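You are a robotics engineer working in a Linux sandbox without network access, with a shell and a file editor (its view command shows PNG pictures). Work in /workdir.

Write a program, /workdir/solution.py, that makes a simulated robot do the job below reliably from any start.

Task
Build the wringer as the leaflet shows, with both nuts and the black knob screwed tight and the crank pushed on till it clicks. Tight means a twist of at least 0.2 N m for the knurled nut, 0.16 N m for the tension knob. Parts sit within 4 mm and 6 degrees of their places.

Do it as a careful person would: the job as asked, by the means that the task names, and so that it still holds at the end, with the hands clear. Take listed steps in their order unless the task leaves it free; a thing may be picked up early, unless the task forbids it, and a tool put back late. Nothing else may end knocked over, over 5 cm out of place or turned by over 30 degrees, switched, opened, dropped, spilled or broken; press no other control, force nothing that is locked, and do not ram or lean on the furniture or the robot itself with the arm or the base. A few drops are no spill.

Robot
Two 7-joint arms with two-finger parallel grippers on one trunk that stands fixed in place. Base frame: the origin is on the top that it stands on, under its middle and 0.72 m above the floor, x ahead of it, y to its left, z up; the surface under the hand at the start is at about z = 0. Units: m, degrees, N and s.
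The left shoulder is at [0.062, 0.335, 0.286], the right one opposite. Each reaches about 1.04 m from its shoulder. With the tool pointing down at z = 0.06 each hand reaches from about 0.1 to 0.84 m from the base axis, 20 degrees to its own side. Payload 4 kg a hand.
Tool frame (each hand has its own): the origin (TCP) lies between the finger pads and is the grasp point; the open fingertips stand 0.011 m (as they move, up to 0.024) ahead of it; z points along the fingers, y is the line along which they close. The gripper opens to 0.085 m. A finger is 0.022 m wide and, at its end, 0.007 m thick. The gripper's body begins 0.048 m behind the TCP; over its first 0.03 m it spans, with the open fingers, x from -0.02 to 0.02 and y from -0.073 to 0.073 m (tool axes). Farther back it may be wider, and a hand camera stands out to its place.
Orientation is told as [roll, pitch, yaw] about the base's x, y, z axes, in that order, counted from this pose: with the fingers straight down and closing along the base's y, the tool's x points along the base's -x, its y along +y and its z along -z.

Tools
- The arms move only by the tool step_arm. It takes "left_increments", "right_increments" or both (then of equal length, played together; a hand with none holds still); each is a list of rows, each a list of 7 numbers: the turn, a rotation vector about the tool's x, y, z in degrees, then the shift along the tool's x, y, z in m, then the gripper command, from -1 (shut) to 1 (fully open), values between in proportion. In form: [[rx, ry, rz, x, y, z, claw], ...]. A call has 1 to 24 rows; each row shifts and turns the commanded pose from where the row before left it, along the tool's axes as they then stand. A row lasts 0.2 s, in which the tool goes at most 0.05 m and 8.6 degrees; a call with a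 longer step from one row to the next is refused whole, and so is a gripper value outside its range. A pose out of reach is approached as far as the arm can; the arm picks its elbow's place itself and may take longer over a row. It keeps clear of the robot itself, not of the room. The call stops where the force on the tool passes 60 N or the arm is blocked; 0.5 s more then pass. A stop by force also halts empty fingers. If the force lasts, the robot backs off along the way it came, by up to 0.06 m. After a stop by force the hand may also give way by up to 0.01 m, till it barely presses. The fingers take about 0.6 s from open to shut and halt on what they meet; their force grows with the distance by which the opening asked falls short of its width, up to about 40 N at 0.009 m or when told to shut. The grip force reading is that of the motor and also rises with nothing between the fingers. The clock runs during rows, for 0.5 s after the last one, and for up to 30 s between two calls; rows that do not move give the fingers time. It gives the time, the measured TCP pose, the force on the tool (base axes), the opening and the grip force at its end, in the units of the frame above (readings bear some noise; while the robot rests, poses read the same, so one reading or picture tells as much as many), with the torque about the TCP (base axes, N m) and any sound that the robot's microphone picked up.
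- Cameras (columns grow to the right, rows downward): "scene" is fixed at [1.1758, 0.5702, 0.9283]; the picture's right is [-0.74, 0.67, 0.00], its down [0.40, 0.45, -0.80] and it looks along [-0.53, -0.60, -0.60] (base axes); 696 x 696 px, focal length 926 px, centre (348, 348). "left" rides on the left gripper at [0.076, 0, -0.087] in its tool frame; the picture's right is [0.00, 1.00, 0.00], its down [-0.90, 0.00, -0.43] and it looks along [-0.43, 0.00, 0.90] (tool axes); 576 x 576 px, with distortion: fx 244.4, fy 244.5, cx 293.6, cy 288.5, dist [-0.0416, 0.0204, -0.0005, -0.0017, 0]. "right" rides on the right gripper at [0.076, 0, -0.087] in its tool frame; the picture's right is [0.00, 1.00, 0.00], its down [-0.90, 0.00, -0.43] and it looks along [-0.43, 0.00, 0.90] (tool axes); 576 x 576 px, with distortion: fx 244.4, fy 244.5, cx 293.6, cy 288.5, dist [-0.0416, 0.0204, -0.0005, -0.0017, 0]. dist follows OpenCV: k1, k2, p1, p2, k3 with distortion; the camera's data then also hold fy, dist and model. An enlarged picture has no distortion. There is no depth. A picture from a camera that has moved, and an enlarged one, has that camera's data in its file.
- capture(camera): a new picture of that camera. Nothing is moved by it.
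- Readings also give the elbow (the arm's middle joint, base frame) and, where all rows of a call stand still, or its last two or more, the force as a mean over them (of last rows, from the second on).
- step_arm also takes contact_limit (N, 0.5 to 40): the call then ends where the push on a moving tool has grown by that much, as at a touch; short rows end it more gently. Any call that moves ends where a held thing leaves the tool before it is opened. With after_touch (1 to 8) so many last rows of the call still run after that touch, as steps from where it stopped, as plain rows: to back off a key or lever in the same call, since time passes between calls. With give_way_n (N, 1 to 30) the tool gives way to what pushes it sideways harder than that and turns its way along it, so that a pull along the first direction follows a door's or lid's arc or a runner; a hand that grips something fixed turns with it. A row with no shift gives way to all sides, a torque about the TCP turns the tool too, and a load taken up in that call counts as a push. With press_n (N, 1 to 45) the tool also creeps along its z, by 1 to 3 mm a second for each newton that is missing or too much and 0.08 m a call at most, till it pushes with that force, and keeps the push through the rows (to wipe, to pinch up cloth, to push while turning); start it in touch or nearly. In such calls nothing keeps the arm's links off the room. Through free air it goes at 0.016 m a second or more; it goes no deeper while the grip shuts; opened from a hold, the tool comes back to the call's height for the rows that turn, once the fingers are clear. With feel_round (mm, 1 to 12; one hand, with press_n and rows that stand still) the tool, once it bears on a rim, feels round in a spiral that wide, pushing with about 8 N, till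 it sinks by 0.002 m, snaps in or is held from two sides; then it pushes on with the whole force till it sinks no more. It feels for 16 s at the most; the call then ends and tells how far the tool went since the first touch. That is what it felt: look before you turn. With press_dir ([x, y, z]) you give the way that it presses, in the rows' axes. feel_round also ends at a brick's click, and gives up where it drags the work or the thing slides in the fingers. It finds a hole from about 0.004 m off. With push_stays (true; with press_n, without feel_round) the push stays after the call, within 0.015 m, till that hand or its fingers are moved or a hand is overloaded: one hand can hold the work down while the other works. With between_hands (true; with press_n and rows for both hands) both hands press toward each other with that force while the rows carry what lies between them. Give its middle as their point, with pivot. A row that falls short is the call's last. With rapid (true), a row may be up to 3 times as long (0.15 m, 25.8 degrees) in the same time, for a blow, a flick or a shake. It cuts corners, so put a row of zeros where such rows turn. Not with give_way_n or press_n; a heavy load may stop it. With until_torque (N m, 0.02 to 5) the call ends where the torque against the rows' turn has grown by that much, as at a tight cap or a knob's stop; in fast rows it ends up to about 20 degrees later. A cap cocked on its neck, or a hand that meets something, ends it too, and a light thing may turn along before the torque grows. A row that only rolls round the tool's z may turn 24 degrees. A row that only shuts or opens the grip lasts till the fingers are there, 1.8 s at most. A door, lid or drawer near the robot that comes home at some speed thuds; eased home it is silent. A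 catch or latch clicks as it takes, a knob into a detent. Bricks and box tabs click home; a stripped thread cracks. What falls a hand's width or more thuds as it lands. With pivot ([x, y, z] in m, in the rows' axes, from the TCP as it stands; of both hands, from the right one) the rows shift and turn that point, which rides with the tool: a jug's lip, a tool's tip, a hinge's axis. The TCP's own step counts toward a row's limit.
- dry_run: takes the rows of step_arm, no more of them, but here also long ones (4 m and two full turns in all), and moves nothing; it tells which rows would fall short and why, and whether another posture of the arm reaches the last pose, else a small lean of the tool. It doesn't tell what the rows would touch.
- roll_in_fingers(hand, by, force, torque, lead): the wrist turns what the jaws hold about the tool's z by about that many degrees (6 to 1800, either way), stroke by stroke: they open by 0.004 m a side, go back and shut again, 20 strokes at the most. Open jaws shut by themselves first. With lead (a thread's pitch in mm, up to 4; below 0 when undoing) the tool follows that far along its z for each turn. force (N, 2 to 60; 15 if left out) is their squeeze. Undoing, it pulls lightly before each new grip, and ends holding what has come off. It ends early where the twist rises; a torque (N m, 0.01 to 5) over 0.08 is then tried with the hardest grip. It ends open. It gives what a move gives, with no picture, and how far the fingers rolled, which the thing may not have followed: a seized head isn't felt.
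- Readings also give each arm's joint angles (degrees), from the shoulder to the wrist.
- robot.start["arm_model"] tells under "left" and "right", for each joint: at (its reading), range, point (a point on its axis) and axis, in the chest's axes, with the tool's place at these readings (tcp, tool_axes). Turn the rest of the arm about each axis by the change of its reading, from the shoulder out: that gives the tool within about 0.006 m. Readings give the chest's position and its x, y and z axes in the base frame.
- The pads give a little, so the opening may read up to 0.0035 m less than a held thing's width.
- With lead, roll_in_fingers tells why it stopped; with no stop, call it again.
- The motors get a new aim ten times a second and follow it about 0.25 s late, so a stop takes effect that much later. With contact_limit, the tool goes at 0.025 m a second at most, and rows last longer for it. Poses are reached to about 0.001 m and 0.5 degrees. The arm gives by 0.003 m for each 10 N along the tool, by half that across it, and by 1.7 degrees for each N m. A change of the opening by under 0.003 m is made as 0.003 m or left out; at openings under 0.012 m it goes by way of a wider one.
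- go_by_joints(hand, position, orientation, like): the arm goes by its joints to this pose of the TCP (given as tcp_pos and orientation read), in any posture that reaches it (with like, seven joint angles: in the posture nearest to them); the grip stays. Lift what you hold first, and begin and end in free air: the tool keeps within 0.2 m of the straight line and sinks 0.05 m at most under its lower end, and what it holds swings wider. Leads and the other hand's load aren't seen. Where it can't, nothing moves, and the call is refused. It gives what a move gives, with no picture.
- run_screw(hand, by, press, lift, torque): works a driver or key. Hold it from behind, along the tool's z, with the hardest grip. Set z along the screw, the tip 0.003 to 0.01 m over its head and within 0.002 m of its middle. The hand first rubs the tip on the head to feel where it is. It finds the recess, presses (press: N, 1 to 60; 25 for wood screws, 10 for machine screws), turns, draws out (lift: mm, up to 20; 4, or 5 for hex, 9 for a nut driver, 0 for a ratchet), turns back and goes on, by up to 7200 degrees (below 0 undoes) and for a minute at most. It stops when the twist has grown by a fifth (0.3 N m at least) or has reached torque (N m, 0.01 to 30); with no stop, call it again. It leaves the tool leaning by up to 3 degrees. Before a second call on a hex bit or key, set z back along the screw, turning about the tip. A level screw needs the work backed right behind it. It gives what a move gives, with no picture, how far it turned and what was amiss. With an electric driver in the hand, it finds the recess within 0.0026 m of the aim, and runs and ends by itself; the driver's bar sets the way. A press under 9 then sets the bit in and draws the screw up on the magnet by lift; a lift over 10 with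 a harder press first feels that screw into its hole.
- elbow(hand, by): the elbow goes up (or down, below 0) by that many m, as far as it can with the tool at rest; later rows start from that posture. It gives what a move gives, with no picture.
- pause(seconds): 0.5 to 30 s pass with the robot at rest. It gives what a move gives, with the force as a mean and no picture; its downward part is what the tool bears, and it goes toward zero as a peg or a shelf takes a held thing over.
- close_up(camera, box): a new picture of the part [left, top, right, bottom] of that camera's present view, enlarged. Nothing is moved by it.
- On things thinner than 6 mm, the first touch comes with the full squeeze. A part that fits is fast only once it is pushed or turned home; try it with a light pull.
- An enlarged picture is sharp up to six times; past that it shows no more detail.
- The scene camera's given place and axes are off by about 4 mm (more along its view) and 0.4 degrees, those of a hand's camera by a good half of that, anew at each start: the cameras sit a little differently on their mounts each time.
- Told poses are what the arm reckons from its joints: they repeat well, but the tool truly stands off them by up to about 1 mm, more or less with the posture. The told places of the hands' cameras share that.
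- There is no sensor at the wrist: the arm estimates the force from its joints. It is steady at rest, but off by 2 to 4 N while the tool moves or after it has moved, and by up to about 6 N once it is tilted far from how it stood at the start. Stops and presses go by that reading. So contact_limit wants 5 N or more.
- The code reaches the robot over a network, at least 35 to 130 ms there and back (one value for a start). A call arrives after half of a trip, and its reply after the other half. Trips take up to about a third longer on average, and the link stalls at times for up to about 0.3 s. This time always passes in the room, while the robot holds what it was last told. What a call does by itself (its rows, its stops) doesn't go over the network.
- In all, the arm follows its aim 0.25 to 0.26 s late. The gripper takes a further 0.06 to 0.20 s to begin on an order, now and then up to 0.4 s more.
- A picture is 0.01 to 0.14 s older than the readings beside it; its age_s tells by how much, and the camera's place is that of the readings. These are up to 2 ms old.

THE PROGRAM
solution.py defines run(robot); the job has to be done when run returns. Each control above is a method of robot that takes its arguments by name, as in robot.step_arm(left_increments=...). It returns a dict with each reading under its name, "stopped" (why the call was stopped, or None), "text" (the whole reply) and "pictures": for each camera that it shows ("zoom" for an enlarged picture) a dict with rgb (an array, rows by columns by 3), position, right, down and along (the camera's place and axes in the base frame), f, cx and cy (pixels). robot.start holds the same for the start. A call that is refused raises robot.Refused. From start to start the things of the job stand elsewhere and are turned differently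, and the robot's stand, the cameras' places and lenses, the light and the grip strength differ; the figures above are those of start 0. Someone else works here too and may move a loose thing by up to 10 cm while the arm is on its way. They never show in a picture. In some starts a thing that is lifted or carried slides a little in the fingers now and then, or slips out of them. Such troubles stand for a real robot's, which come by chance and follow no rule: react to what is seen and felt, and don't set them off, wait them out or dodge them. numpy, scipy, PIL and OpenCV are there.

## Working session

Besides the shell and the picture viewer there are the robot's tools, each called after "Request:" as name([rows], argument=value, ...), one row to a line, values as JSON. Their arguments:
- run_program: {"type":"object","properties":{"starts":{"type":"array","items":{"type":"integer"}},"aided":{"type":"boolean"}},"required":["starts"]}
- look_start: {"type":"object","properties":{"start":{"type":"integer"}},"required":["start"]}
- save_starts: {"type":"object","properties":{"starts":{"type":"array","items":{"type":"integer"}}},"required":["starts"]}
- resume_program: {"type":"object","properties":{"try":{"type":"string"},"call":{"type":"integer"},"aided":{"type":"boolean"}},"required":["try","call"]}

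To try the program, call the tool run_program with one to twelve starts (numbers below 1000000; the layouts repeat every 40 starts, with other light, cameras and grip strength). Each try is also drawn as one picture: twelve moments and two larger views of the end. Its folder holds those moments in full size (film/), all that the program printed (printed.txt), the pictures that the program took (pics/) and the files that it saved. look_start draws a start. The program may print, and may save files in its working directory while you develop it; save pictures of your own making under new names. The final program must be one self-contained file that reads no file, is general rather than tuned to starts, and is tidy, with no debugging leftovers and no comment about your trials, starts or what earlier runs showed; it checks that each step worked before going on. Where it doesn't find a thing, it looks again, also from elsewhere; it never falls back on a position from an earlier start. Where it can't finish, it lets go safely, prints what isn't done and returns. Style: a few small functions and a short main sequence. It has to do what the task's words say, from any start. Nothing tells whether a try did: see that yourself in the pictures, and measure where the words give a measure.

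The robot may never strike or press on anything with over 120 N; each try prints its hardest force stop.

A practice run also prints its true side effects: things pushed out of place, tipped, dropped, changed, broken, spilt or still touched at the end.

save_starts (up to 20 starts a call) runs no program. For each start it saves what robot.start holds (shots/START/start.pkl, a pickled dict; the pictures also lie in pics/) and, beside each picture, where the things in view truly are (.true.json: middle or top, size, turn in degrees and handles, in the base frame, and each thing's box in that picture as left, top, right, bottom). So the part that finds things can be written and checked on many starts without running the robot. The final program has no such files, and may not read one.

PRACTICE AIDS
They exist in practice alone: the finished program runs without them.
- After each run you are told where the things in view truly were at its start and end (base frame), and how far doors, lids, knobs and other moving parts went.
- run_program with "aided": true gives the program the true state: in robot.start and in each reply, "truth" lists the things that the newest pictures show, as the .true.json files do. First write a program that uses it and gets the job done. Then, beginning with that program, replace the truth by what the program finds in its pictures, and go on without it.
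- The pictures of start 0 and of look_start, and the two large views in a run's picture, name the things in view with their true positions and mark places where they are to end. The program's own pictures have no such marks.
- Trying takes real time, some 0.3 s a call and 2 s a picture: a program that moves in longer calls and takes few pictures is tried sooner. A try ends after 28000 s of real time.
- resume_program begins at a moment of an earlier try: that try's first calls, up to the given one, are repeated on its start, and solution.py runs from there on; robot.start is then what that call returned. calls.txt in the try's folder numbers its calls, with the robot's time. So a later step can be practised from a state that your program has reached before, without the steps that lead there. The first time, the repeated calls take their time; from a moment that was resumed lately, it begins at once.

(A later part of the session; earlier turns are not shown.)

View /workdir/dev/check_bars.png

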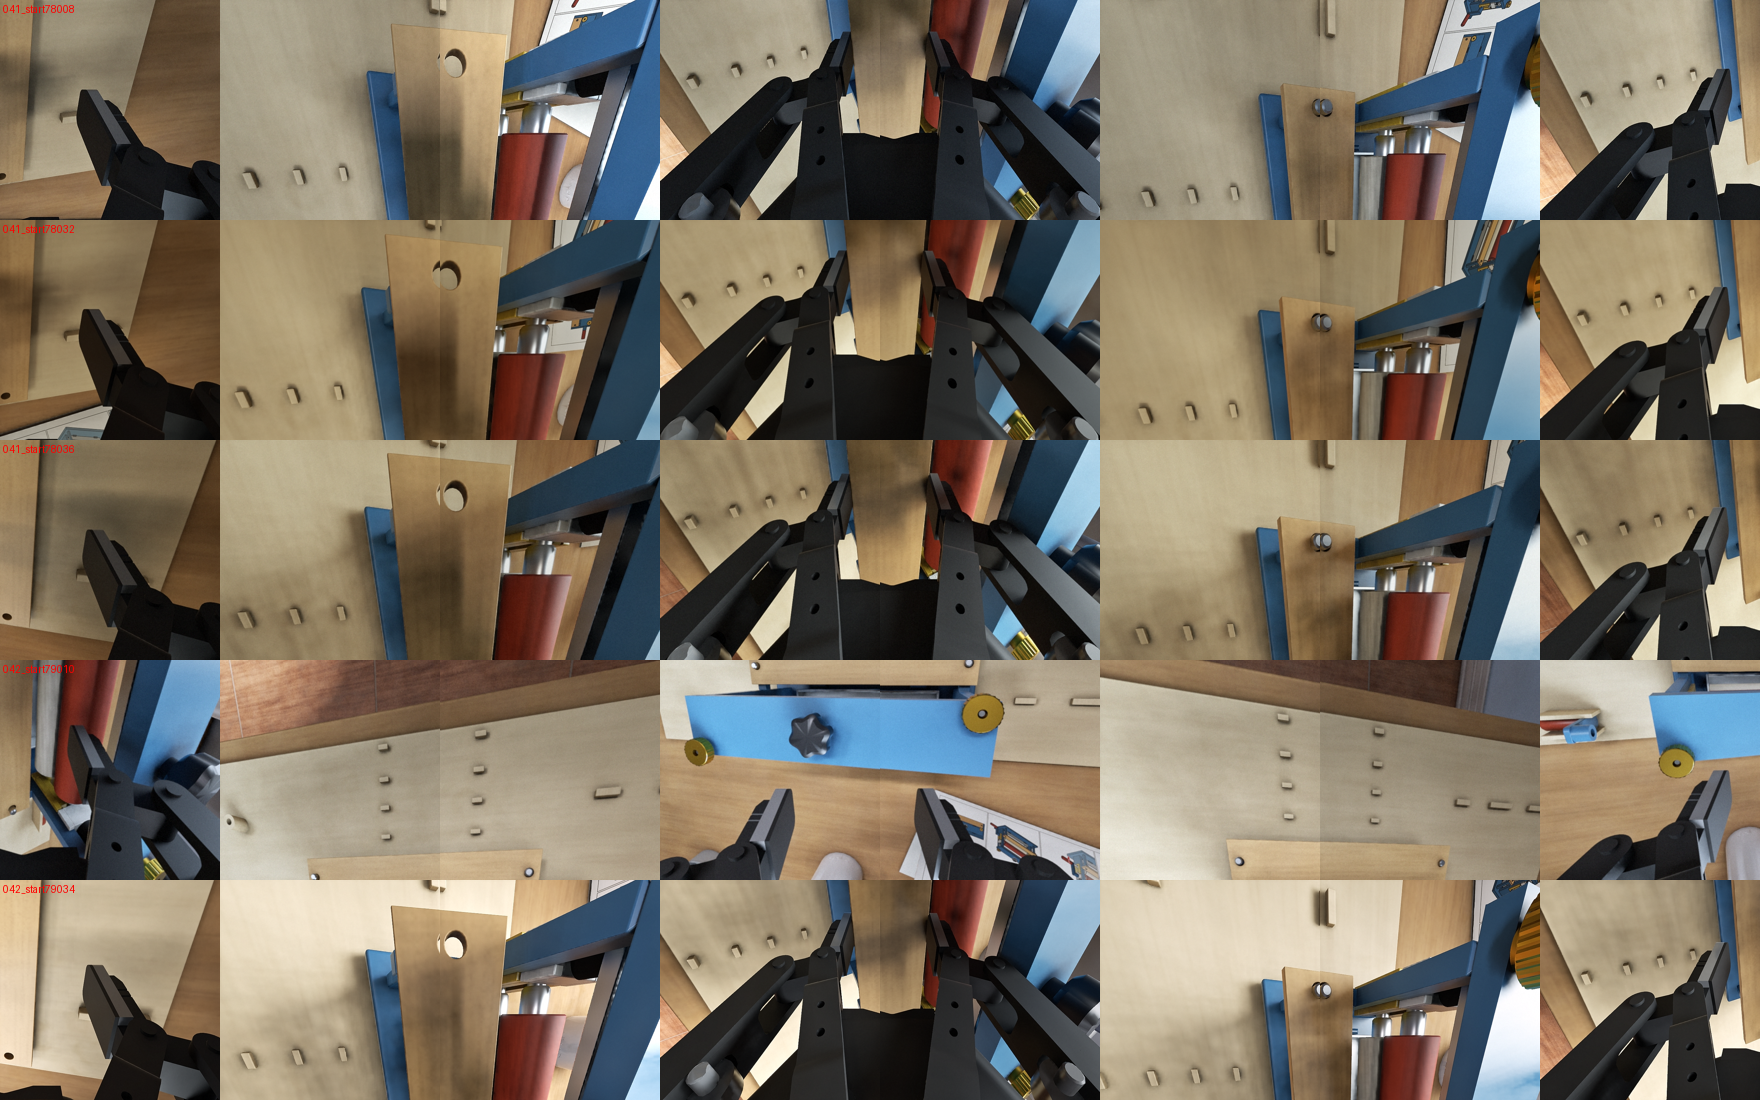

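View /workdir/dev/check_79034.png

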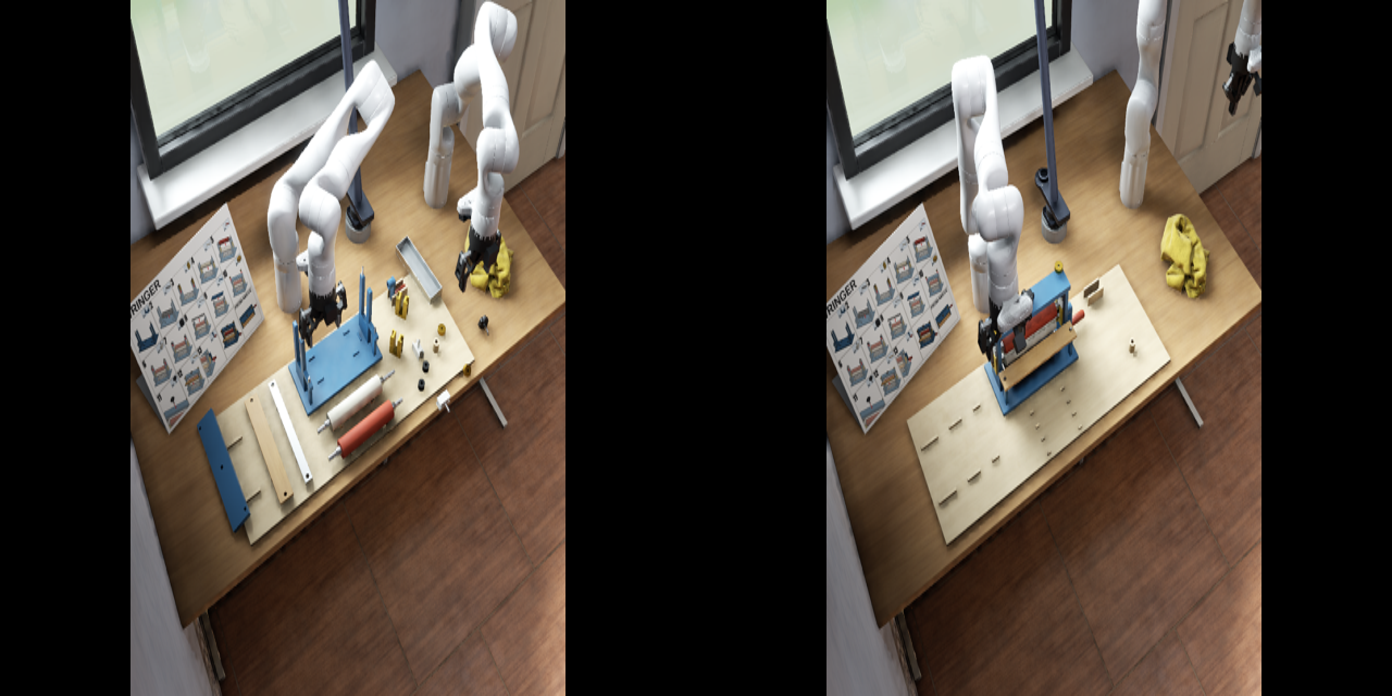

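```bash
cd /workdir && sed -n 793,1015p solution.py; python3 -c "
from PIL import Image, ImageDraw
ids=[65,71,84,94,121,149,168,217]
S=Image.new('RGB',(4*440,2*440))
for k,n in enumerate(ids):
    for j in range(4):
        S.paste(Image.open('runs/042_start79007/pics/%03d_zoom.png'%(n+j)).convert('RGB').resize((220,220)),(k%4*440+j%2*220,k//4*440+j//2*220))
    ImageDraw.Draw(S).text((k%4*440+3,k//4*440+3),str(n),fill='red')
S.save('dev/check_79007.png')
"; cat dev/trace.py | head -70
```

```text
        return None
    found = polished(kind, best(fits), views, others)
    return found if plausible(found) and found.merit > 0.9 else None

# ---------------------------------------------------------------- moving a hand

ROW_SHIFT, ROW_TURN, MOST_ROWS = 45, 8, 24
HEADROOM, ALOFT = 30, 380
SLIP = "the held thing left the tool"
PARKED = {"left": shift(300, 520, ALOFT) @ turn(Z, 180) @ DOWN, "right": shift(480, -450, ALOFT + 20) @ turn(Z, 180) @ DOWN}


class Mishap(Exception):
    """Something went otherwise than planned."""


class DeadEnd(Mishap):
    """Trying again would not help."""


@contextmanager
def one_try():
    """Report a mishap and go on to the next try."""
    try:
        yield
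    except DeadEnd:
        raise
    except Mishap as mishap:
        print(f"Trying again: {mishap}.")


def between(start, goal, pace=ROW_SHIFT):
    """Poses a row apart on the straight way to the goal."""
    step = untwist(inverse(start) @ goal)
    count = int(max(np.linalg.norm(step[:3]) / pace, np.linalg.norm(step[3:]) / ROW_TURN)) + 1
    return [start @ twist(step * (i + 1) / count) for i in range(count)]


def coordinates(tool, side, roll=0.0):
    """Position, lean and heading of a pose; on the way between two such the wrist doesn't wind past its stop."""
    lean, wrist = swing(-Z, tool[:3, 2]), wrist_from_shoulder(tool, side)
    ahead = (inverse(lean) @ tool)[:3, 0]
    bearing, expected = np.degrees(np.arctan2((ahead[1], wrist[1]), (ahead[0], wrist[0]))) - (0, roll)
    return np.r_[tool[:3, 3], untwist(lean)[3:], expected + wrapped(bearing - expected)]


def pose_at(place):
    return twist(place[:6]) @ turn(Z, place[6] + 180) @ DOWN


def gap(shape, at, other, other_at):
    """How near the edges of one shape come to another, up to 20 mm."""
    points = apply(inverse(other_at) @ at, shape.skin)
    points = points[((points > other.corners.min(0) - 20) & (points < other.corners.max(0) + 20)).all(1)]
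    return min(other.distance(points).min(), 20) if len(points) else 20


def room_round(shape, place, bodies):
    """How near a shape comes to any of the bodies, up to 20 mm."""
    middle = apply(place, shape.middle)
    near = [(other, at) for other, at in bodies if other.distance(apply(inverse(at), middle[None]))[0] < shape.radius + 20]
    return min((min(gap(shape, place, *body), gap(*body, shape, place)) for body in near), default=20)


def clearance(tool, opening, bodies):
    """How near the hand comes to the table or to any of the bodies."""
    return min(min(lowest(shape, tool), room_round(shape, tool, bodies)) for shape in (fingers(round(opening)), WRIST))


def arched(line, points, bodies):
    """The corners of the lowest arch over a line of coordinates on which the hand's points clear all bodies."""
    corners = [apply(at, shape.corners) for shape, at in bodies]
    low, high = np.array([c.min(0) for c in corners]) - HEADROOM, np.array([c.max(0) for c in corners]) + HEADROOM
    lifts = []
    for place in line:
        moved = apply(pose_at(place), points)[:, None]
        over = ((moved > low) & (moved < high))[..., :2].all(2)
        lifts.append(max(0, (over * (high - moved)[..., 2]).max()))
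    tops = [0]
    while tops[-1] < len(line) - 1:
        last = tops[-1]
        tops.append(max(range(len(line) - 1, last, -1), key=lambda i: (lifts[i] - lifts[last]) / (i - last)))
    return [line[i] + lifts[i] * np.eye(7)[2] for i in tops]


class Hand:
    def __init__(self, robot, name):
        self.robot, self.name, self.side = robot, name, 1 if name == "left" else -1
        self.reply, self.command, self.load = robot.start, FULLY_OPEN, None
        self.lost, self.clicked, self.barred = False, False, []
        picture = robot.start["pictures"][name]
        self.f, self.centre = picture["f"], (picture["cx"], picture["cy"])
        self.mount, self.correction = inverse(self.pose) @ camera_pose(picture), np.eye(4)

    def reading(self, name):
        return np.array(self.reply[f"{self.name}_{name}"])

    @property
    def pose(self):
        axes = Rotation.from_euler("xyz", self.reading("orientation"), degrees=True).as_matrix()
        return pose(1000 * self.reading("tcp_pos"), axes) @ DOWN

    @property
    def opening(self):
        return 1000 * self.reading("grip_width")

    def call(self, control, **arguments):
        """Use a control of the robot; tells why it was stopped, if it was."""
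        try:
            self.reply = getattr(self.robot, control)(**arguments)
        except self.robot.Refused as refusal:
            raise Mishap(f"the robot refused ({refusal})") from refusal
        self.clicked |= "snap" in str(self.reply.get("heard"))
        self.lost = bool(self.load) and (self.opening < self.command + 1.5 or SLIP in (self.reply["stopped"] or ""))
        if self.lost:
            raise Mishap(f"the {self.load.kind.name} slipped out")
        return self.reply["stopped"]

    def follow(self, poses, **options):
        """Go through the poses, a row for each; False if the arm was stopped or fell short on the way."""
        poses = [row for a, b in zip([self.pose, *poses], poses) for row in between(a, b)]
        steps = [untwist(inverse(a) @ b) for a, b in zip([self.pose, *poses], poses)]
        rows = [np.r_[step[3:], step[:3] / 1000, 2 * self.command / FULLY_OPEN - 1].tolist() for step in steps]
        return not any(self.call("step_arm", **{f"{self.name}_increments": rows[first:first + MOST_ROWS]}, **options)
                       or "out of reach" in self.reply["text"] for first in range(0, len(rows), MOST_ROWS))

    def move(self, goal, pace=ROW_SHIFT, **options):
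        return self.follow(between(self.pose, goal, pace), **options)

    def grip(self, opening):
        self.command = float(np.clip(opening, 0, FULLY_OPEN))
        self.follow([self.pose])

    def is_near(self, goal, distance, degrees):
        return close(self.pose, goal, distance, degrees)

    def joints_for(self, tool):
        """The posture for a pose; None if it is out of reach or the arm has fallen short of such a pose before."""
        return None if any(close(tool, other, 90, 30) for other in self.barred) else posture(tool, self.side)

    def swing_to(self, goal):
        """Go by the joints into the posture with the elbow up; with a load, the robot only does that in stages."""
        for joints in np.linspace(self.reading("joint angles"), posture(goal, self.side), 4 if self.load else 2)[1:]:
            tool = tool_pose(joints, self.side)
            orientation = Rotation.from_matrix((tool @ DOWN)[:3, :3]).as_euler("xyz", degrees=True)
            self.call("go_by_joints", hand=self.name, position=(tool[:3, 3] / 1000).tolist(), orientation=orientation.tolist(),
                      like=joints.tolist())

    def route(self, goal, bodies):
        """Poses a row apart that lead up, over the bodies and down to the goal."""
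        points = np.vstack([fingers(round(self.opening)).skin[::9], WRIST.corners]
                           + ([apply(self.load.at, self.load.kind.shape.skin[::5])] if self.load else []))
        start = coordinates(self.pose, self.side, self.side * self.reading("joint angles")[6])
        end = coordinates(goal, self.side)
        arch = arched(np.linspace(start, end, 25), points, bodies)
        corners, poses = [start, arch[0], *arch, arch[-1], end, end], []
        for a, b in zip(corners, corners[1:]):
            distance, degrees = np.linalg.norm((b - a)[:3]), np.linalg.norm((b - a)[3:6]) + abs(b - a)[6]
            count = int(max(distance / ROW_SHIFT, degrees / ROW_TURN)) + 1
            poses += [pose_at(place) for place in np.linspace(a, b, count + 1)[1:]]
        return poses

    def is_wound(self):
        """Whether the wrist has flipped over or the shoulder has swung round, which leaves little room to turn."""
        joints = self.reading("joint angles")
        return joints[5] < 0 or max(abs(joints[0]), abs(joints[4])) > 145

    def park(self, bodies):
        """Go up and aside, and take the resting posture there if the robot finds a way into it."""
        for _ in range(3):
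            if self.follow(self.route(PARKED[self.name], bodies)):
                break
        if self.pose[2, 3] > ALOFT - 80:
            with suppress(Mishap):
                self.swing_to(PARKED[self.name])

    def travel(self, goal, bodies):
        for attempt in range(3):
            if attempt == 2 or self.is_wound():
                self.park(bodies)
            if not self.follow(self.route(goal, bodies)) and SLIP not in (self.reply["stopped"] or SLIP):
                raise Mishap(f"the {self.name} arm was stopped on its way")
            joints, elbow_height = posture(self.pose, self.side), 1000 * self.reading("elbow")[2]
            if joints is not None and elbow_height < SHOULDER[2] + UPPER_ARM * np.cos(np.radians(joints[1])) - 40:
                self.call("elbow", hand=self.name, by=0.3)
            if self.is_near(goal, 12, 4) and (attempt or not self.is_wound()):
                return
        self.barred.append(goal)
        raise Mishap(f"the {self.name} arm fell short")

    def look(self, points):
        """An enlarged view of these points through the hand's camera."""
        seen = apply(inverse(self.pose @ self.mount @ self.correction), points)
        pixels = np.clip(self.f * seen[:, :2] / np.maximum(seen[:, 2:], 20) + self.centre, 0, TILE)
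        span = int(np.clip(np.ptp(pixels, axis=0).max() + 8, TILE / 6, TILE))
        corner = np.clip((pixels.min(0) + pixels.max(0) - span) / 2, 0, TILE - span).astype(int)
        size = span if span < 260 else span // 2 + 4
        offsets = sorted({0, span - size})
        boxes = [np.r_[corner + (u, v), corner + (u, v) + size].tolist() for v in offsets for u in offsets]
        tiles = [self.robot.close_up(camera=self.name, box=part)["pictures"]["zoom"] for part in boxes]
        return View(tiles, self.mount, self.correction, round(self.opening))

    def viewpoint(self, target, height, aside, bodies):
        """A pose in reach and clear of the bodies from which the camera faces the target."""
        outward = unit((target - SHOULDER * (1, self.side, 1)) * (1, 1, 0))
        for back, rise in sorted(itertools.product(range(-200, 600, 20), range(0, 300, 30)), key=lambda way: abs(way[0]) + way[1]):
            eye = target * (1, 1, 0) + (height + rise) * Z + aside * np.cross(Z, outward) - back * outward
            tool = shift(*eye) @ swing((-0.09, 0, -1), target - eye) @ turn(Z, 180) @ DOWN @ shift(*-self.mount[:3, 3])
            if self.joints_for(tool) is not None and clearance(tool, FULLY_OPEN, bodies) > 15:
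                return tool
        raise Mishap("there is no place to look from")

    def calibrate(self):
        """Find how the camera truly sits on the hand; False if its pads don't show well enough here."""
        view = self.look(apply(self.pose, PadEdges(self.opening).points))
        correction = camera_correction(view, self.opening)
        if correction is not None:
            self.correction = self.correction @ correction
        return correction is not None

# ---------------------------------------------------------------- what stands where

# The hands stay away from the leaflet behind the frame, and from the wall at the table's end.

# ================================================================ DEV TRACE (not part of the final program)
import pickle,time,os,sys
cv2.setNumThreads(1)
np.set_printoptions(precision=1,suppress=True,linewidth=200)
class T: calls=0;looks=0;bench=None;hands=None;truth={};t0=time.time();tag=''
def P(*a):
    with open('log.txt','a') as f:print(*a,file=f)
def brief(t):return f"{t[:3,3]} {Rotation.from_matrix(t[:3,:3]).as_euler('xyz',degrees=True)}"
def state(b):return dict(board=b.board,frame=b.frame,last_seen={k.name:v for k,v in b.last_seen.items()},loose=[(p.kind.name,p.at) for p in b.loose],fitted=[(p.kind.name,p.at) for p in b.fitted])
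class Spy:
    def __init__(s,robot):s.r=robot;s.start=robot.start;s.Refused=robot.Refused;s.tiles=[]
    def __getattr__(s,name):
        def f(**k):
            r=getattr(s.r,name)(**k);T.calls+=1
            if 'truth' in r:
                tr=r['truth'];T.truth=tr['things'] if isinstance(tr,dict) else tr
            if name=='close_up':
                s.tiles.append({a:b for a,b in r['pictures']['zoom'].items() if a!='rgb'}|{'call':T.calls});return r
            h=k.get('hand') or ('left' if 'left_increments' in k else 'right')
            o={a:(len(b) if a.endswith('increments') else b) for a,b in k.items() if a not in('hand','position','orientation','like','press_dir')}
            extra=[l for l in r['text'].split('\n') if not l.startswith(('left_','right_','chest','time','left joints','right joints','truth','stopped','heard')) and l.strip()]
            P(f"   [{T.calls}] {r['time']:.1f} {name[:5]} {h[0]} {list(o.values()) if len(o)==1 else o} p{np.array(r[h+'_tcp_pos'])*1000} o{r[h+'_orientation']} F{r[h+'_force']} w{r[h+'_grip_width']*1000:.1f} j{np.array(r[h+'_joint angles']).round().astype(int)}",('STOP '+r['stopped'][:90]) if r['stopped'] else '',('HEARD '+str(r['heard'])) if r.get('heard') else '',' | '.join(extra)[:260])
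            return r
        return f
_look=Hand.look
def look(self,points):
    self.robot.tiles=[];v=_look(self,points);T.looks+=1
    rec=dict(n=T.looks,tag=T.tag,tiles=self.robot.tiles,mount=self.mount,correction=self.correction,opening=round(self.opening),truth=T.truth,state=state(T.bench),load=self.load and (self.load.kind.name,self.load.at))
    with open('looks.pkl','ab') as f:pickle.dump(rec,f)
    P(f'   look #{T.looks} {T.tag} f={v.f:.0f} calls {rec["tiles"][0]["call"]}..');return v
Hand.look=look
def traced(name,show=lambda r,*a:''):
    g=globals()[name]
    def f(*a,**k):
        old=T.tag;T.tag=name;t=time.process_time()
        try:r=g(*a,**k)
        except Mishap as m:P(f'  {name} MISHAP: {m}');raise
        finally:T.tag=old
        P(f'  {name} ({time.process_time()-t:.1f}s)',show(r,*a));return r
    globals()[name]=f
NAMES={'fork':'bearing fork','block':'pressure block','buffer':'rubber buffer','bar':'pressure bar','bridge':'bridge plate','nut':'knurled nut','knob':'tension knob'}
def versus(kind,at,truth=None):
    c=apply(at,kind.shape.middle);tr=[x for x in (truth or T.truth) if x['name']==NAMES.get(kind.name,kind.name)]
    if not tr:return ''
    x=min(tr,key=lambda x:np.linalg.norm(np.array(x['centre'])*1000-c))
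    return f"err{c-np.array(x['centre'])*1000} tilt {angle(at[:3,2],Z):.1f}/{x['tilt']}"
def showfit(kind,f):return f'{kind.name} none' if not f else f'{kind.name} {f.share:.2f}/{f.amount:.0f} {brief(f.at)} {versus(kind,f.at)}'
traced('find',lambda r,k,*a:showfit(k,r))
_bench=Bench.__init__
def bench_init(self):_bench(self);T.bench=self
Bench.__init__=bench_init
```

View /workdir/dev/check_79007.png

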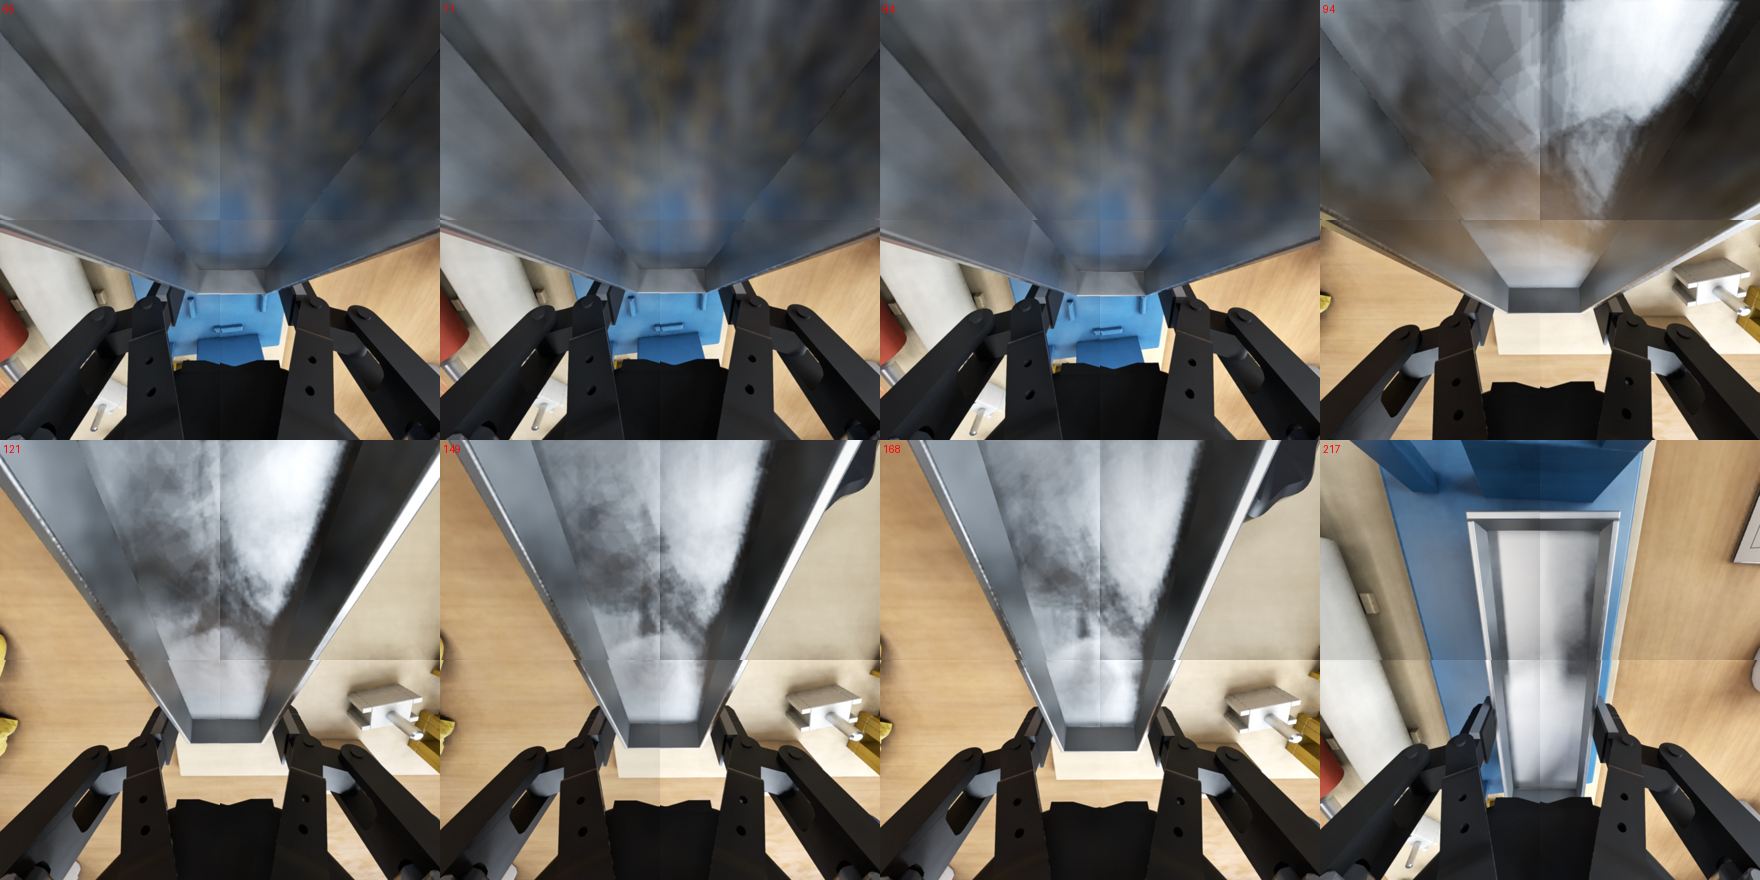

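```bash
cd /workdir && cmp solution.py dev/solution_v039.py; cat > dev/probe_pan.py <<'EOF'
def run(robot):
    r = robot.capture(camera="scene")
    t = r["truth"]; t = t["things"] if isinstance(t, dict) else t
    print([(x["name"], x["centre"], x.get("tilt")) for x in t if x["name"] in ("drip pan", "wringer frame")])
    r = robot.pause(seconds=0.5)
    print(r["right_tcp_pos"], r["right_orientation"], r["right_force"], robot.start.get("stopped"))
EOF
cp dev/probe_pan.py solution.py
```

```text
(no output)
```

Request:
resume_program(try="042_start79007", call=52, aided=true)

```text
start 79007: the program ran to its end; ended at 98 s after 2 calls; force stops 0; side effects: wringer pan is still touched; picture: runs/043_start79007/film.png
truly, at the start (base frame, m): drip pan middle [0.385, 0.055, 0.021], turned 180.0 degrees; drive roller middle [0.491, -0.321, 0.03], turned 180.0 degrees; pressure roller middle [0.564, -0.33, 0.03], turned 180.0 degrees; bearing fork middle [0.341, -0.13, 0.039], turned 96.0 degrees; pressure block middle [0.502, -0.116, 0.032], turned -147.0 degrees; rubber buffer middle [0.56, -0.152, 0.017], turned 104.0 degrees; bearing fork middle [0.407, -0.131, 0.039], turned 178.0 degrees; pressure block middle [0.372, -0.07, 0.032], turned 14.0 degrees; rubber buffer middle [0.605, -0.086, 0.013], turned 96.0 degrees; pressure bar middle [0.435, -0.545, 0.021], turned 180.0 degrees; bridge plate middle [0.435, -0.715, 0.024], turned 180.0 degrees; feed board middle [0.435, -0.623, 0.021], turned 180.0 degrees; knurled nut middle [0.572, 0.044, 0.017], turned -87.0 degrees; knurled nut middle [0.582, 0.112, 0.009], turned 72.0 degrees; tension knob middle [0.503, -0.005, 0.036], turned 90.0 degrees; crank middle [0.311, -0.044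, 0.049], turned -180.0 degrees
truly, at the end (base frame, m): drip pan middle [0.442, 0.053, 0.021], turned 178.0 degrees; drive roller middle [0.491, -0.321, 0.03], turned 180.0 degrees; pressure roller middle [0.564, -0.33, 0.03], turned 180.0 degrees; bearing fork middle [0.341, -0.13, 0.039], turned 96.0 degrees; pressure block middle [0.502, -0.116, 0.032], turned -147.0 degrees; rubber buffer middle [0.56, -0.152, 0.017], turned 104.0 degrees; bearing fork middle [0.407, -0.131, 0.039], turned 178.0 degrees; pressure block middle [0.372, -0.07, 0.032], turned 14.0 degrees; rubber buffer middle [0.605, -0.086, 0.013], turned 96.0 degrees; pressure bar middle [0.435, -0.545, 0.021], turned 180.0 degrees; bridge plate middle [0.435, -0.715, 0.024], turned 180.0 degrees; feed board middle [0.435, -0.623, 0.021], turned 180.0 degrees; knurled nut middle [0.572, 0.044, 0.017], turned -87.0 degrees; knurled nut middle [0.582, 0.112, 0.009], turned 72.0 degrees; tension knob middle [0.503, -0.005, 0.036], turned 90.0 degrees; crank middle [0.311, -0.044, 0.049], turned -180.0 degrees
[('drip pan', [0.442, 0.053, 0.021], 0)]
[0.3847, 0.0547, 0.0373] [0.0, 0.7, 179.9] [0.3, 0.8, 1.4] None
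```

Request:
resume_program(try="042_start79007", call=55, aided=true)

```text
start 79007: the program ran to its end; ended at 106 s after 2 calls; force stops 0; side effects: wringer pan is still touched; picture: runs/044_start79007/film.png
truly, at the start (base frame, m): drip pan middle [0.385, 0.055, 0.021], turned 180.0 degrees; drive roller middle [0.491, -0.321, 0.03], turned 180.0 degrees; pressure roller middle [0.564, -0.33, 0.03], turned 180.0 degrees; bearing fork middle [0.341, -0.13, 0.039], turned 96.0 degrees; pressure block middle [0.502, -0.116, 0.032], turned -147.0 degrees; rubber buffer middle [0.56, -0.152, 0.017], turned 104.0 degrees; bearing fork middle [0.407, -0.131, 0.039], turned 178.0 degrees; pressure block middle [0.372, -0.07, 0.032], turned 14.0 degrees; rubber buffer middle [0.605, -0.086, 0.013], turned 96.0 degrees; pressure bar middle [0.435, -0.545, 0.021], turned 180.0 degrees; bridge plate middle [0.435, -0.715, 0.024], turned 180.0 degrees; feed board middle [0.435, -0.623, 0.021], turned 180.0 degrees; knurled nut middle [0.572, 0.044, 0.017], turned -87.0 degrees; knurled nut middle [0.582, 0.112, 0.009], turned 72.0 degrees; tension knob middle [0.503, -0.005, 0.036], turned 90.0 degrees; crank middle [0.311, -0.044, 0.049], turned -180.0 degrees
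truly, at the end (base frame, m): drip pan middle [0.355, -0.369, 0.107], turned 96.0 degrees; drive roller middle [0.491, -0.321, 0.03], turned 180.0 degrees; pressure roller middle [0.564, -0.33, 0.03], turned 180.0 degrees; bearing fork middle [0.341, -0.13, 0.039], turned 96.0 degrees; pressure block middle [0.502, -0.116, 0.032], turned -147.0 degrees; rubber buffer middle [0.56, -0.152, 0.017], turned 104.0 degrees; bearing fork middle [0.407, -0.131, 0.039], turned 178.0 degrees; pressure block middle [0.372, -0.07, 0.032], turned 14.0 degrees; rubber buffer middle [0.605, -0.086, 0.013], turned 96.0 degrees; pressure bar middle [0.435, -0.545, 0.021], turned 180.0 degrees; bridge plate middle [0.435, -0.715, 0.024], turned 180.0 degrees; feed board middle [0.435, -0.623, 0.021], turned 180.0 degrees; knurled nut middle [0.572, 0.044, 0.017], turned -87.0 degrees; knurled nut middle [0.582, 0.112, 0.009], turned 72.0 degrees; tension knob middle [0.503, -0.005, 0.036], turned 90.0 degrees; crank middle [0.311, -0.044, 0.049], turned -180.0 degrees
[('drip pan', [0.355, -0.369, 0.107], 45)]
[0.3519, -0.3291, 0.0827] [6.6, 0.2, 90.2] [0.7, 1.7, 1.0] None
```

```bash
cd /workdir && cp dev/solution_v039.py solution.py && cmp solution.py runs/042_start79007/solution.py && echo restored
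```

```text
restored
```

```bash
cd /workdir && sed -n 430,792p solution.py
```

```text
    levers = {0: 1, -25: 2, 25: 2, -42: 6, 42: 6, lead: 0}
    return [grip for lever, off in levers.items() for less, shallow in ((0, 0), (3.5, 1))
            for grip in pinches((0, 0, height), X, width, depth - less, NEAR_UPRIGHT, off + shallow, lever)]


def side_on(grips, centre):
    """Grips, dearer where the hand's camera would look down the part's axis and so not see how it leans."""
    return [replace(grip, cost=grip.cost + 8 * (angle(apply(grip.at, (76, 0, -87)) - centre, Z) < 30)) for grip in grips]


def slanted(grips, degrees, corner):
    """Grips rolled about one long edge of a plate, so that they pinch it from corner to corner."""
    return [Grip(shift(*corner) @ turn(Y, degrees) @ shift(*-np.array(corner)) @ grip.at, grip.width, grip.cost) for grip in grips]


@dataclass(eq=False)
class Step:
    """A part's seats in the frame, how long its way in is, the poses (leeway) in which it may be let go there,
    the fitted part that it goes onto (name, tip and play), the pitch of its thread, how far off its seat it may be seen,
    and the poses on the kit board's rack, if it has to be taken from there."""

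    kind: Kind
    seats: list
    entry: float
    grips: list
    leeway: list = field(default_factory=lambda: [np.eye(4)])
    lean: float = 32
    way: np.ndarray = field(default_factory=lambda: -Z)
    onto: tuple = None
    pitch: float = 0.0
    slack: float = 3.8
    rack: list = ()


def pair(x, z):
    return [shift(x, -125, z), shift(-x, 125, z)]


ROLLED = [turn(Y, tilt) for tilt in (0, -8, 8, 15)]
LEAFLET = [
    Step(KINDS["drip pan"], [shift(z=25)], 5, along(14, 58, 7), [np.eye(4), shift(z=3.5) @ turn(Y, 7), shift(z=6.5) @ turn(Y, 13)]),
    Step(KINDS["fork"], pair(0, 79), 120, all_round((0, 0, 55), Y, 22, 3.5) + all_round((0, 0, 45), X, 42, 5, 1), lean=20),
    Step(KINDS["drive roller"], [shift(z=94)], 111, along(0, 42, 10), ROLLED),
    Step(KINDS["pressure roller"], [shift(z=136)], 69, along(0, 42, 10), ROLLED),
    Step(KINDS["block"], pair(0, 141.3), 58, all_round((0, 0, 16), Y, 22, 5) + all_round((0, 0, 11), X, 42, 4, 1), lean=20),
    Step(KINDS["buffer"], pair(0, 163), 36, pinches((0, 0, 8), Y, 22, 4, NEAR_UPRIGHT) + all_round((0, 0, 8), Y, 22, 2, 1)
         + pinches((0, 0, 8), Z, 16, 1, (0,), 2), lean=20, onto=("block", (0, 0, 45), (0.6, 1, 0.3, 2, 2, 1))),
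    Step(KINDS["bar"], [shift(z=179)], 20, along(4, 26, 6, 20)),
    Step(KINDS["bridge"], [shift(z=199)], 26, along(7, 60, 7, 20)),
    Step(KINDS["nut"], pair(23, 219), 6, pinches((0, 0, 10), Y, 27, 4, NEAR_UPRIGHT) + all_round((0, 0, 10), Y, 27, 2.5, 0.7)
         + pinches((0, 0, 7.5), Z, 15, 1, (0,), 2), turns(Z, 24), lean=50, pitch=1),
    Step(KINDS["knob"], [shift(z=196.5)], 17, side_on(all_round((0, 0, 38), X, 35, 5) + all_round((0, 0, 38), Y, 38, 5, 1), 38 * Z)
         + [grip for across in (X, Y) for grip in pinches((0, 0, 11), across, 8, 5, (-105, -90, -75, 75, 90, 105), 4)],
         turns(Z, 24), lean=50, pitch=1.25),
    Step(KINDS["feed board"], [shift(62, 0, 101)], 9,
         slanted(pinches((0.35, 0, 8), X, 46.7, 5, (-15, 0, 15), 0, 18), 10, (-23, 0, 8)) + along(4, 46, 6),
         [shift(z=6) @ turn(Y, 16)], rack=[shift(85, -293, 17) @ turn(Z, s * 90) for s in SIDES]),
    Step(KINDS["crank"], [shift(0, 142, 94)], 17,
         pinches((0, 13, 0), X, 21, 10, range(-45, -14, 5)) + all_round((0, 54, -58.8), Z, 21, 3, 1),
         lean=50, way=-Y, onto=("drive roller", (0, 159, 0), (0.6, 1.2, 0.3, 0.1, 0.1, 0.3)), slack=15),
]
HOLDER_AT = shift(153, 325, 9)
STOW = replace(next(step for step in LEAFLET if step.kind.name == "knob"), seats=[HOLDER_AT @ shift(z=4)], entry=24,
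               onto=("holder", (0, 0, 28), (2, 2, 0.5, 0.1, 0.1, 0.1)), slack=8)

# ---------------------------------------------------------------- pictures, and shapes fitted to their edges

TILE = 576
SWELL = 0.2  # how far blur may push a whole outline in or out
BOARD_SPOTS = np.array([(x, y, 9) for x in range(-65, 240, 12) for y in range(-420, 425, 12) if abs(y) > 155], float)


def camera_pose(picture):
    axes = Rotation.from_matrix(np.c_[picture["right"], picture["down"], picture["along"]]).as_matrix()
    return pose(1000 * np.array(picture["position"]), axes)


class View:
    """Enlarged pictures from one spot, joined into one, with the camera and the hand that took them."""

    def __init__(self, tiles, mount, correction, opening):
        self.camera, self.tool = camera_pose(tiles[-1]) @ correction, camera_pose(tiles[-1]) @ inverse(mount)
        self.eye, self.f, self.blockers = self.camera[:3, 3], tiles[-1]["f"], [(fingers(opening), self.tool)]
        centres = np.array([(t["cx"] - 0.5, t["cy"] - 0.5) for t in tiles])
        scales = np.array([self.f / t["f"] for t in tiles])
        self.centre = centres[0] * scales[0]
        self.size = np.rint(self.centre - centres[-1] + TILE).astype(int)
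        self.projection = np.c_[self.f * np.eye(3, 2), (*self.centre, 1)] @ inverse(self.camera)[:3]
        ramp = np.minimum(np.arange(1, TILE + 1), np.arange(TILE, 0, -1)).astype(np.float32)
        fade, total = np.outer(ramp, ramp)[..., None], 1e-3
        for tile, centre, scale in zip(tiles, centres, scales):
            placing = np.c_[scale * np.eye(2), self.centre - scale * centre]
            total = total + cv2.warpAffine(np.dstack([tile["rgb"] * fade / 255, fade]), placing, self.size.tolist())
        self.rgb = total[..., :3] / total[..., 3:]
        self.lab = cv2.GaussianBlur(cv2.cvtColor(self.rgb, cv2.COLOR_RGB2Lab) * np.float32((1, 1.5, 1.5)), (0, 0), 0.8)

    def project(self, points):
        if not points.size:
            return points[..., :2]
        return cv2.perspectiveTransform(points.reshape(1, -1, 3), self.projection).reshape(*points.shape[:-1], 2)

    def sample(self, image, points):
        return cv2.remap(image, self.project(np.float32(points)), None, cv2.INTER_NEAREST)

    def scale(self, points):
        """Pixels to the millimetre at these points."""
        return self.f / np.maximum((points - self.eye) @ self.camera[:3, 2], 1)

    def shows(self, points, others=()):
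        pixels = self.project(points)
        shown = ((pixels > 4) & (pixels < self.size - 5)).all(1) & (self.scale(points) < self.f / 10)
        for shape, at in [*self.blockers, *others]:
            shown[shown] = ~shape.hides(apply(inverse(at), points[shown]), apply(inverse(at), self.eye), 0.2)
        return shown

    def edges(self, shape, at, others=(), most=900):
        """A shape's visible edge points, their outward normals in the picture, and which are outline."""
        points, tangents, outline = shape.edges_from(apply(inverse(at), self.eye), most)
        points, tangents = apply(at, points), tangents @ at[:3, :3].T
        along = self.project(points + tangents) - self.project(points)
        shown = self.shows(points, others) & (np.linalg.norm(along, axis=1) > 0.25 * self.scale(points))
        return points[shown], unit(along[shown, ::-1] * (-1, 1)), outline[shown]

    def nearest_edges(self, points, normals, reach):
        """How far along each normal the likeliest edge lies (mm), and how clear it is (0 to 1)."""
        scale = self.scale(points)[:, None]
        reach = np.maximum(reach * scale, 2)
        steps = np.arange(-int(reach.max()) - 2, int(reach.max()) + 3)
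        line = self.project(points)[:, None] + steps[:, None] * normals[:, None]
        beside = normals[:, None, ::-1] * (2, -2)
        profile = sum(cv2.remap(self.lab, np.float32(line + k * beside), None, cv2.INTER_LINEAR, borderMode=cv2.BORDER_REPLICATE)
                      for k in (-1, 0, 1)) / 3
        slope = np.linalg.norm(profile[:, 2:] - profile[:, :-2], axis=2) / 2
        before, here, after = slope[:, :-2], slope[:, 1:-1], slope[:, 2:]
        offset = steps[2:-2] + 0.5 * (before - after) / np.minimum(before - 2 * here + after, -1e-6)
        clarity = np.clip((here - 0.7) / 3, 0, 1) * ((here > before) & (here >= after) & (np.abs(offset) < reach))
        best = (np.arange(len(points)), (clarity * np.minimum(here, 8) ** 0.3 * np.exp(-1.5 * (offset / reach) ** 2)).argmax(1))
        return np.where(clarity[best] > 0, offset[best] / scale[:, 0], 0), clarity[best]

    def tint(self, colour, board, explained):
        """Where the picture has a colour, leaving out things that are known to have it."""
        logs = np.log(cv2.GaussianBlur(self.rgb, (0, 0), 1.2) + 0.02)
        white = np.log((0.8, 0.75, 0.67))
        if board is not None:
            spots = apply(board, BOARD_SPOTS)
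            spots = spots[self.shows(spots)]
            white = np.median(self.sample(logs, spots[None])[0], axis=0) if len(spots) > 30 else white
        tones = cv2.transform(logs - np.float32(white), np.array([(1, -1, 0), (0, -1, 1), (1 / 3, 1 / 3, 1 / 3)]))
        mask = cv2.inRange(tones, *np.transpose(colour))
        for shape, at in explained:
            for piece in shape.pieces:
                outline = cv2.convexHull(np.int32(np.clip(self.project(apply(at, piece)), -9999, 9999)))
                cv2.polylines(cv2.fillConvexPoly(mask, outline, 0), [outline], True, 0, 5)
        return np.float32(mask) / 255

    def pulls(self, points, normals):
        """How far each edge moves along its normal for a shift of its point."""
        slant = ((self.project(points) - self.centre) * normals).sum(1) / self.f
        return np.c_[normals, -slant] @ self.camera[:3, :3].T


def refine(shape, start, views, spread, reach, others=(), axes=np.eye(3)):
    """Move a shape till its edges lie on those in the views; spread tells how far it may shift along and turn about the axes."""
    pivot = pose(apply(start, shape.middle), axes)
    stiffness = np.diag(1 / np.square([*spread, SWELL]))
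    step, at = np.zeros(6), start
    for window in np.geomspace(reach, min(reach, 0.7), 2 + int(2.5 * np.log2(1 + reach))):
        rows, offsets, weights = [], [], []
        for view in views:
            points, normals, outline = view.edges(shape, at, others)
            if len(points):
                offset, clarity = view.nearest_edges(points, normals, window)
                pull = view.pulls(points, normals) @ axes
                rows.append(np.c_[pull, np.radians(np.cross(apply(inverse(pivot), points) - step[:3], pull)), outline])
                offsets.append(offset)
                weights.append(clarity * min(1, 60 / len(points)) / (0.15 + 0.4 / view.scale(points)) ** 2)
        if not rows:
            break
        rows, offsets, weights, change = np.vstack(rows), np.hstack(offsets), np.hstack(weights), np.zeros(7)
        for tolerance in (window, window / 2, window / 3):
            weighted = rows.T * weights / (1 + ((offsets - rows @ change) / tolerance) ** 2) ** 2
            change = np.linalg.solve(weighted @ rows + stiffness, weighted @ offsets - stiffness @ np.r_[step, 0])
        step = step + change[:6]
        at = pivot @ twist(step) @ inverse(pivot) @ start
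    return at


def support(shape, at, views, others=()):
    """The share of a shape's visible edges that the views show where they should be, and how much edge that is."""
    found, total = 0.0, 1.0
    for view in views:
        points, normals, outline = view.edges(shape, at, others)
        if len(points):
            offset, clarity = view.nearest_edges(points, normals, 1.2)
            sector = np.int32(np.arctan2(*normals.T) * 4 / np.pi + 4.5) % 8
            weight = np.where(outline, 1, 0.5) / np.sqrt(np.bincount(sector)[sector] + 3)
            found += weight @ (np.sqrt(clarity) * np.exp(-0.5 * (offset / (0.3 + 0.6 / view.scale(points))) ** 2))
            total += weight.sum()
    return found / total, total


def camera_correction(view, opening):
    """How a hand's camera truly sits, told by where it sees the pads; None if it doesn't see them well."""
    pads, view.blockers = PadEdges(opening), []
    for offset in sorted(itertools.product((-3.5, 0, 3.5), (-3.5, 0, 3.5), (-7, -3.5, 0, 3.5, 7)), key=np.linalg.norm):
        seen = refine(pads, view.tool @ shift(*offset), [view], (9, 9, 9, 0.1, 0.1, 0.1), 2.5, axes=view.tool[:3, :3])
        if support(pads, seen, [view])[0] > 0.75:
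            return inverse(view.camera) @ view.tool @ inverse(seen) @ view.camera
    return None

# ---------------------------------------------------------------- finding parts

LOOSELY = (7, 7, 7, 14, 14, 14)
FLOORS = (0, 9)  # the heights of the table and of the kit board
CHANCE = 0.35  # the share of a shape's edges that clutter seems to bear out


def lowest(shape, at):
    return apply(at, shape.corners)[:, 2].min()


def laid(kind, rest, floor):
    """Where a part's anchor lies from its origin, and how high the origin is, when it rests on a floor."""
    return apply(rest, kind.shape.pieces[0].mean(0)), floor - lowest(kind.shape, rest)


def colour_patches(kind, views, tints, middle, reach, floor):
    """Groups of spots over the bench, the clearest first, where a part's colour stands out."""
    step = np.clip(kind.shape.radius / 22, 2.2, 6)
    line = np.arange(-reach, reach, step)
    anchor, height = laid(kind, kind.rests[0][0], floor)
    grid = np.stack(np.meshgrid(middle[0] + line, middle[1] + line, anchor[2] + height), -1)[:, :, 0]
    share = np.mean([view.sample(tint, grid) for view, tint in zip(views, tints)], axis=0)
    near, far = (cv2.GaussianBlur(share, (0, 0), kind.girth / step * k) for k in (0.2, 0.9))
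    count, labels = cv2.connectedComponents(np.uint8(near - far > 0.1))
    patches = [p for p in (labels == i for i in range(1, count)) if p.sum() * step ** 2 > 0.2 * kind.girth * kind.shape.radius]
    patches.sort(key=lambda p: -(near - far)[p].max())
    return [grid[p][::1 + p.sum() // 500] for p in patches[:6]]


def outline_scores(kind, view, layers, at, moves):
    """How well a part's edges part its colour from the surroundings, for each of the shifts from a pose."""
    points, normals, outline = view.edges(kind.shape, at, most=100)
    if len(points) < 8:
        return np.zeros(len(moves))
    across = np.clip(kind.shape.radius / 35, 1.4, 4) * normals @ view.camera[:3, :2].T
    shifts = np.tile(np.float32(moves), len(points))
    inner, outer = (view.sample(layers, (shifts + np.float32(points + s * across).ravel()).reshape(len(moves), -1, 3))
                    for s in (-1, 1))
    contrast = np.minimum(cv2.transform(cv2.absdiff(inner, outer), np.array([(1, 1, 1, 0)]) / 15), 1)
    return (contrast * (0.5 + inner[..., 3]) - 0.4 * outline * outer[..., 3]).mean(1) - 0.4


def rough_poses(kind, views, tints, spots, floors):
    """The likeliest poses over these spots, a few for each way that the part may rest."""
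    sight = unit(np.mean([view.eye for view in views], axis=0) - spots.mean(0))
    poses, layers = [], [np.dstack([view.lab, tint]) for view, tint in zip(views, tints)]
    for group in kind.rests:
        ranked = []
        for rest, floor in itertools.product(group, floors):
            anchor, height = laid(kind, rest, floor)
            places = spots + sight * (anchor[2] + height - spots[0, 2]) / sight[2] - anchor
            at = pose(places.mean(0)) @ rest
            score = sum(outline_scores(kind, *seen, at, places - at[:3, 3]) for seen in zip(views, layers))
            ranked.append((score.max(), pose(places[score.argmax()]) @ rest))
        poses += sorted(ranked, key=lambda r: -r[0])[:max(2, 6 // len(kind.rests))]
    best = max(score for score, _ in poses)
    return [at for score, at in poses if score > max(0.45 * best, 0.05)]


@dataclass
class Fit:
    at: np.ndarray
    share: float
    amount: float

    @property
    def merit(self):
        return (self.share - CHANCE) * np.sqrt(self.amount)

    @property
    def evidence(self):
        return self.share * self.amount

    @property
    def weight(self):
        """How much more edge bears the fit out than chance would."""
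        return (self.share - CHANCE) * self.amount


def fit(shape, start, views, others, spread=LOOSELY, axes=np.eye(3)):
    at = refine(shape, start, views, spread, min(np.clip(shape.radius / 18, 3, 7), 1.5 * max(spread[:3])), others, axes)
    return Fit(at, *support(shape, at, views, others))


def best(fits):
    return max(fits, key=lambda f: f.merit, default=None)


def shaken(shape, found, views, others, spread=LOOSELY, axes=None):
    """A doubtful fit tried anew from poses round it, for as long as that helps."""
    while found.share < 0.7:
        pivot = pose(apply(found.at, shape.middle), found.at[:3, :3] if axes is None else axes)
        squares = np.square(apply(inverse(pivot) @ found.at, shape.corners)).max(0)
        strides = np.minimum(spread, np.r_[9, 9, 9, 1200 / np.sqrt(squares.sum() - squares)])
        starts = [pivot @ twist(s * step) @ inverse(pivot) @ found.at
                  for step in np.diag(strides) for s in SIDES if step.sum() > 1.6]
        other = best(fit(shape, start, views, others, spread, pivot[:3, :3]) for start in starts)
        if other.merit < found.merit + 0.1:
            break
        found = other
    return found


def turned_round(shape, found, views, others):
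    """The best of a fit and those with the part turned end for end or, if it is small, upside down."""
    turnings = [(0 * X, Z), (shape.middle, Z)]
    if shape.radius < 50:
        turnings += itertools.product((shape.middle, shape.pieces[0].mean(0)), (X, Y))
    starts = [found.at @ pose(centre) @ turn(axis, 180) @ pose(-centre) for centre, axis in turnings]
    fits = [found] + [fit(shape, start, views, others) for start in starts]
    return max(fits, key=lambda f: f.merit - 0.1 * min(5, *np.abs(lowest(shape, f.at) - np.array(FLOORS))))


def settled(kind, found, views, others):
    """The fit with the part lying square on one of its sides, if the views bear that out as well."""
    at = kind.squarest(found.at)
    upward = np.abs(at[2, :3]).argmax()
    pivot = pose(apply(at, kind.shape.middle))
    square = pivot @ swing(at[:3, upward] * np.sign(at[2, upward]), Z) @ inverse(pivot) @ at
    square = fit(kind.shape, square, views, others, (7, 7, 7, 0.02, 0.02, 14))
    return square if square.share > found.share - 0.03 and square.merit > 0.85 * found.merit else found


def polished(kind, found, views, others):
    return settled(kind, turned_round(kind.shape, shaken(kind.shape, found, views, others), views, others), views, others)


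def coloured_share(shape, at, views, tints, others):
    """How much of the inside of a shape's outline has the right colour."""
    samples = []
    for view, tint in zip(views, tints):
        points, normals, outline = view.edges(shape, at, others, 200)
        if outline.any():
            inside = points - np.clip(shape.radius / 25, 1.5, 4) * normals @ view.camera[:3, :2].T
            samples += [view.sample(tint, inside[None, outline]).mean()]
    return np.mean(samples or [0])


def find(kind, views, middle, reach, board, others, explained, floors=FLOORS):
    """The best fit for a part of this kind within reach of a spot, or None."""
    tints, fits = [view.tint(kind.colour, board, explained) for view in views], []

    def plausible(found):
        height = lowest(kind.shape, found.at) - floors[0]
        return -8 < height < 34 and coloured_share(kind.shape, found.at, views, tints, others) > 0.15

    levels = (floors[0] + 11,) if kind.is_long else floors
    for spots in colour_patches(kind, views, tints, middle, reach, levels[:2][-1]):
        fits += filter(plausible, [fit(kind.shape, at, views, others) for at in rough_poses(kind, views, tints, spots, levels)])
        if fits and best(fits).share > 0.7 and best(fits).weight > 9:
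            break
    if not fits:
```

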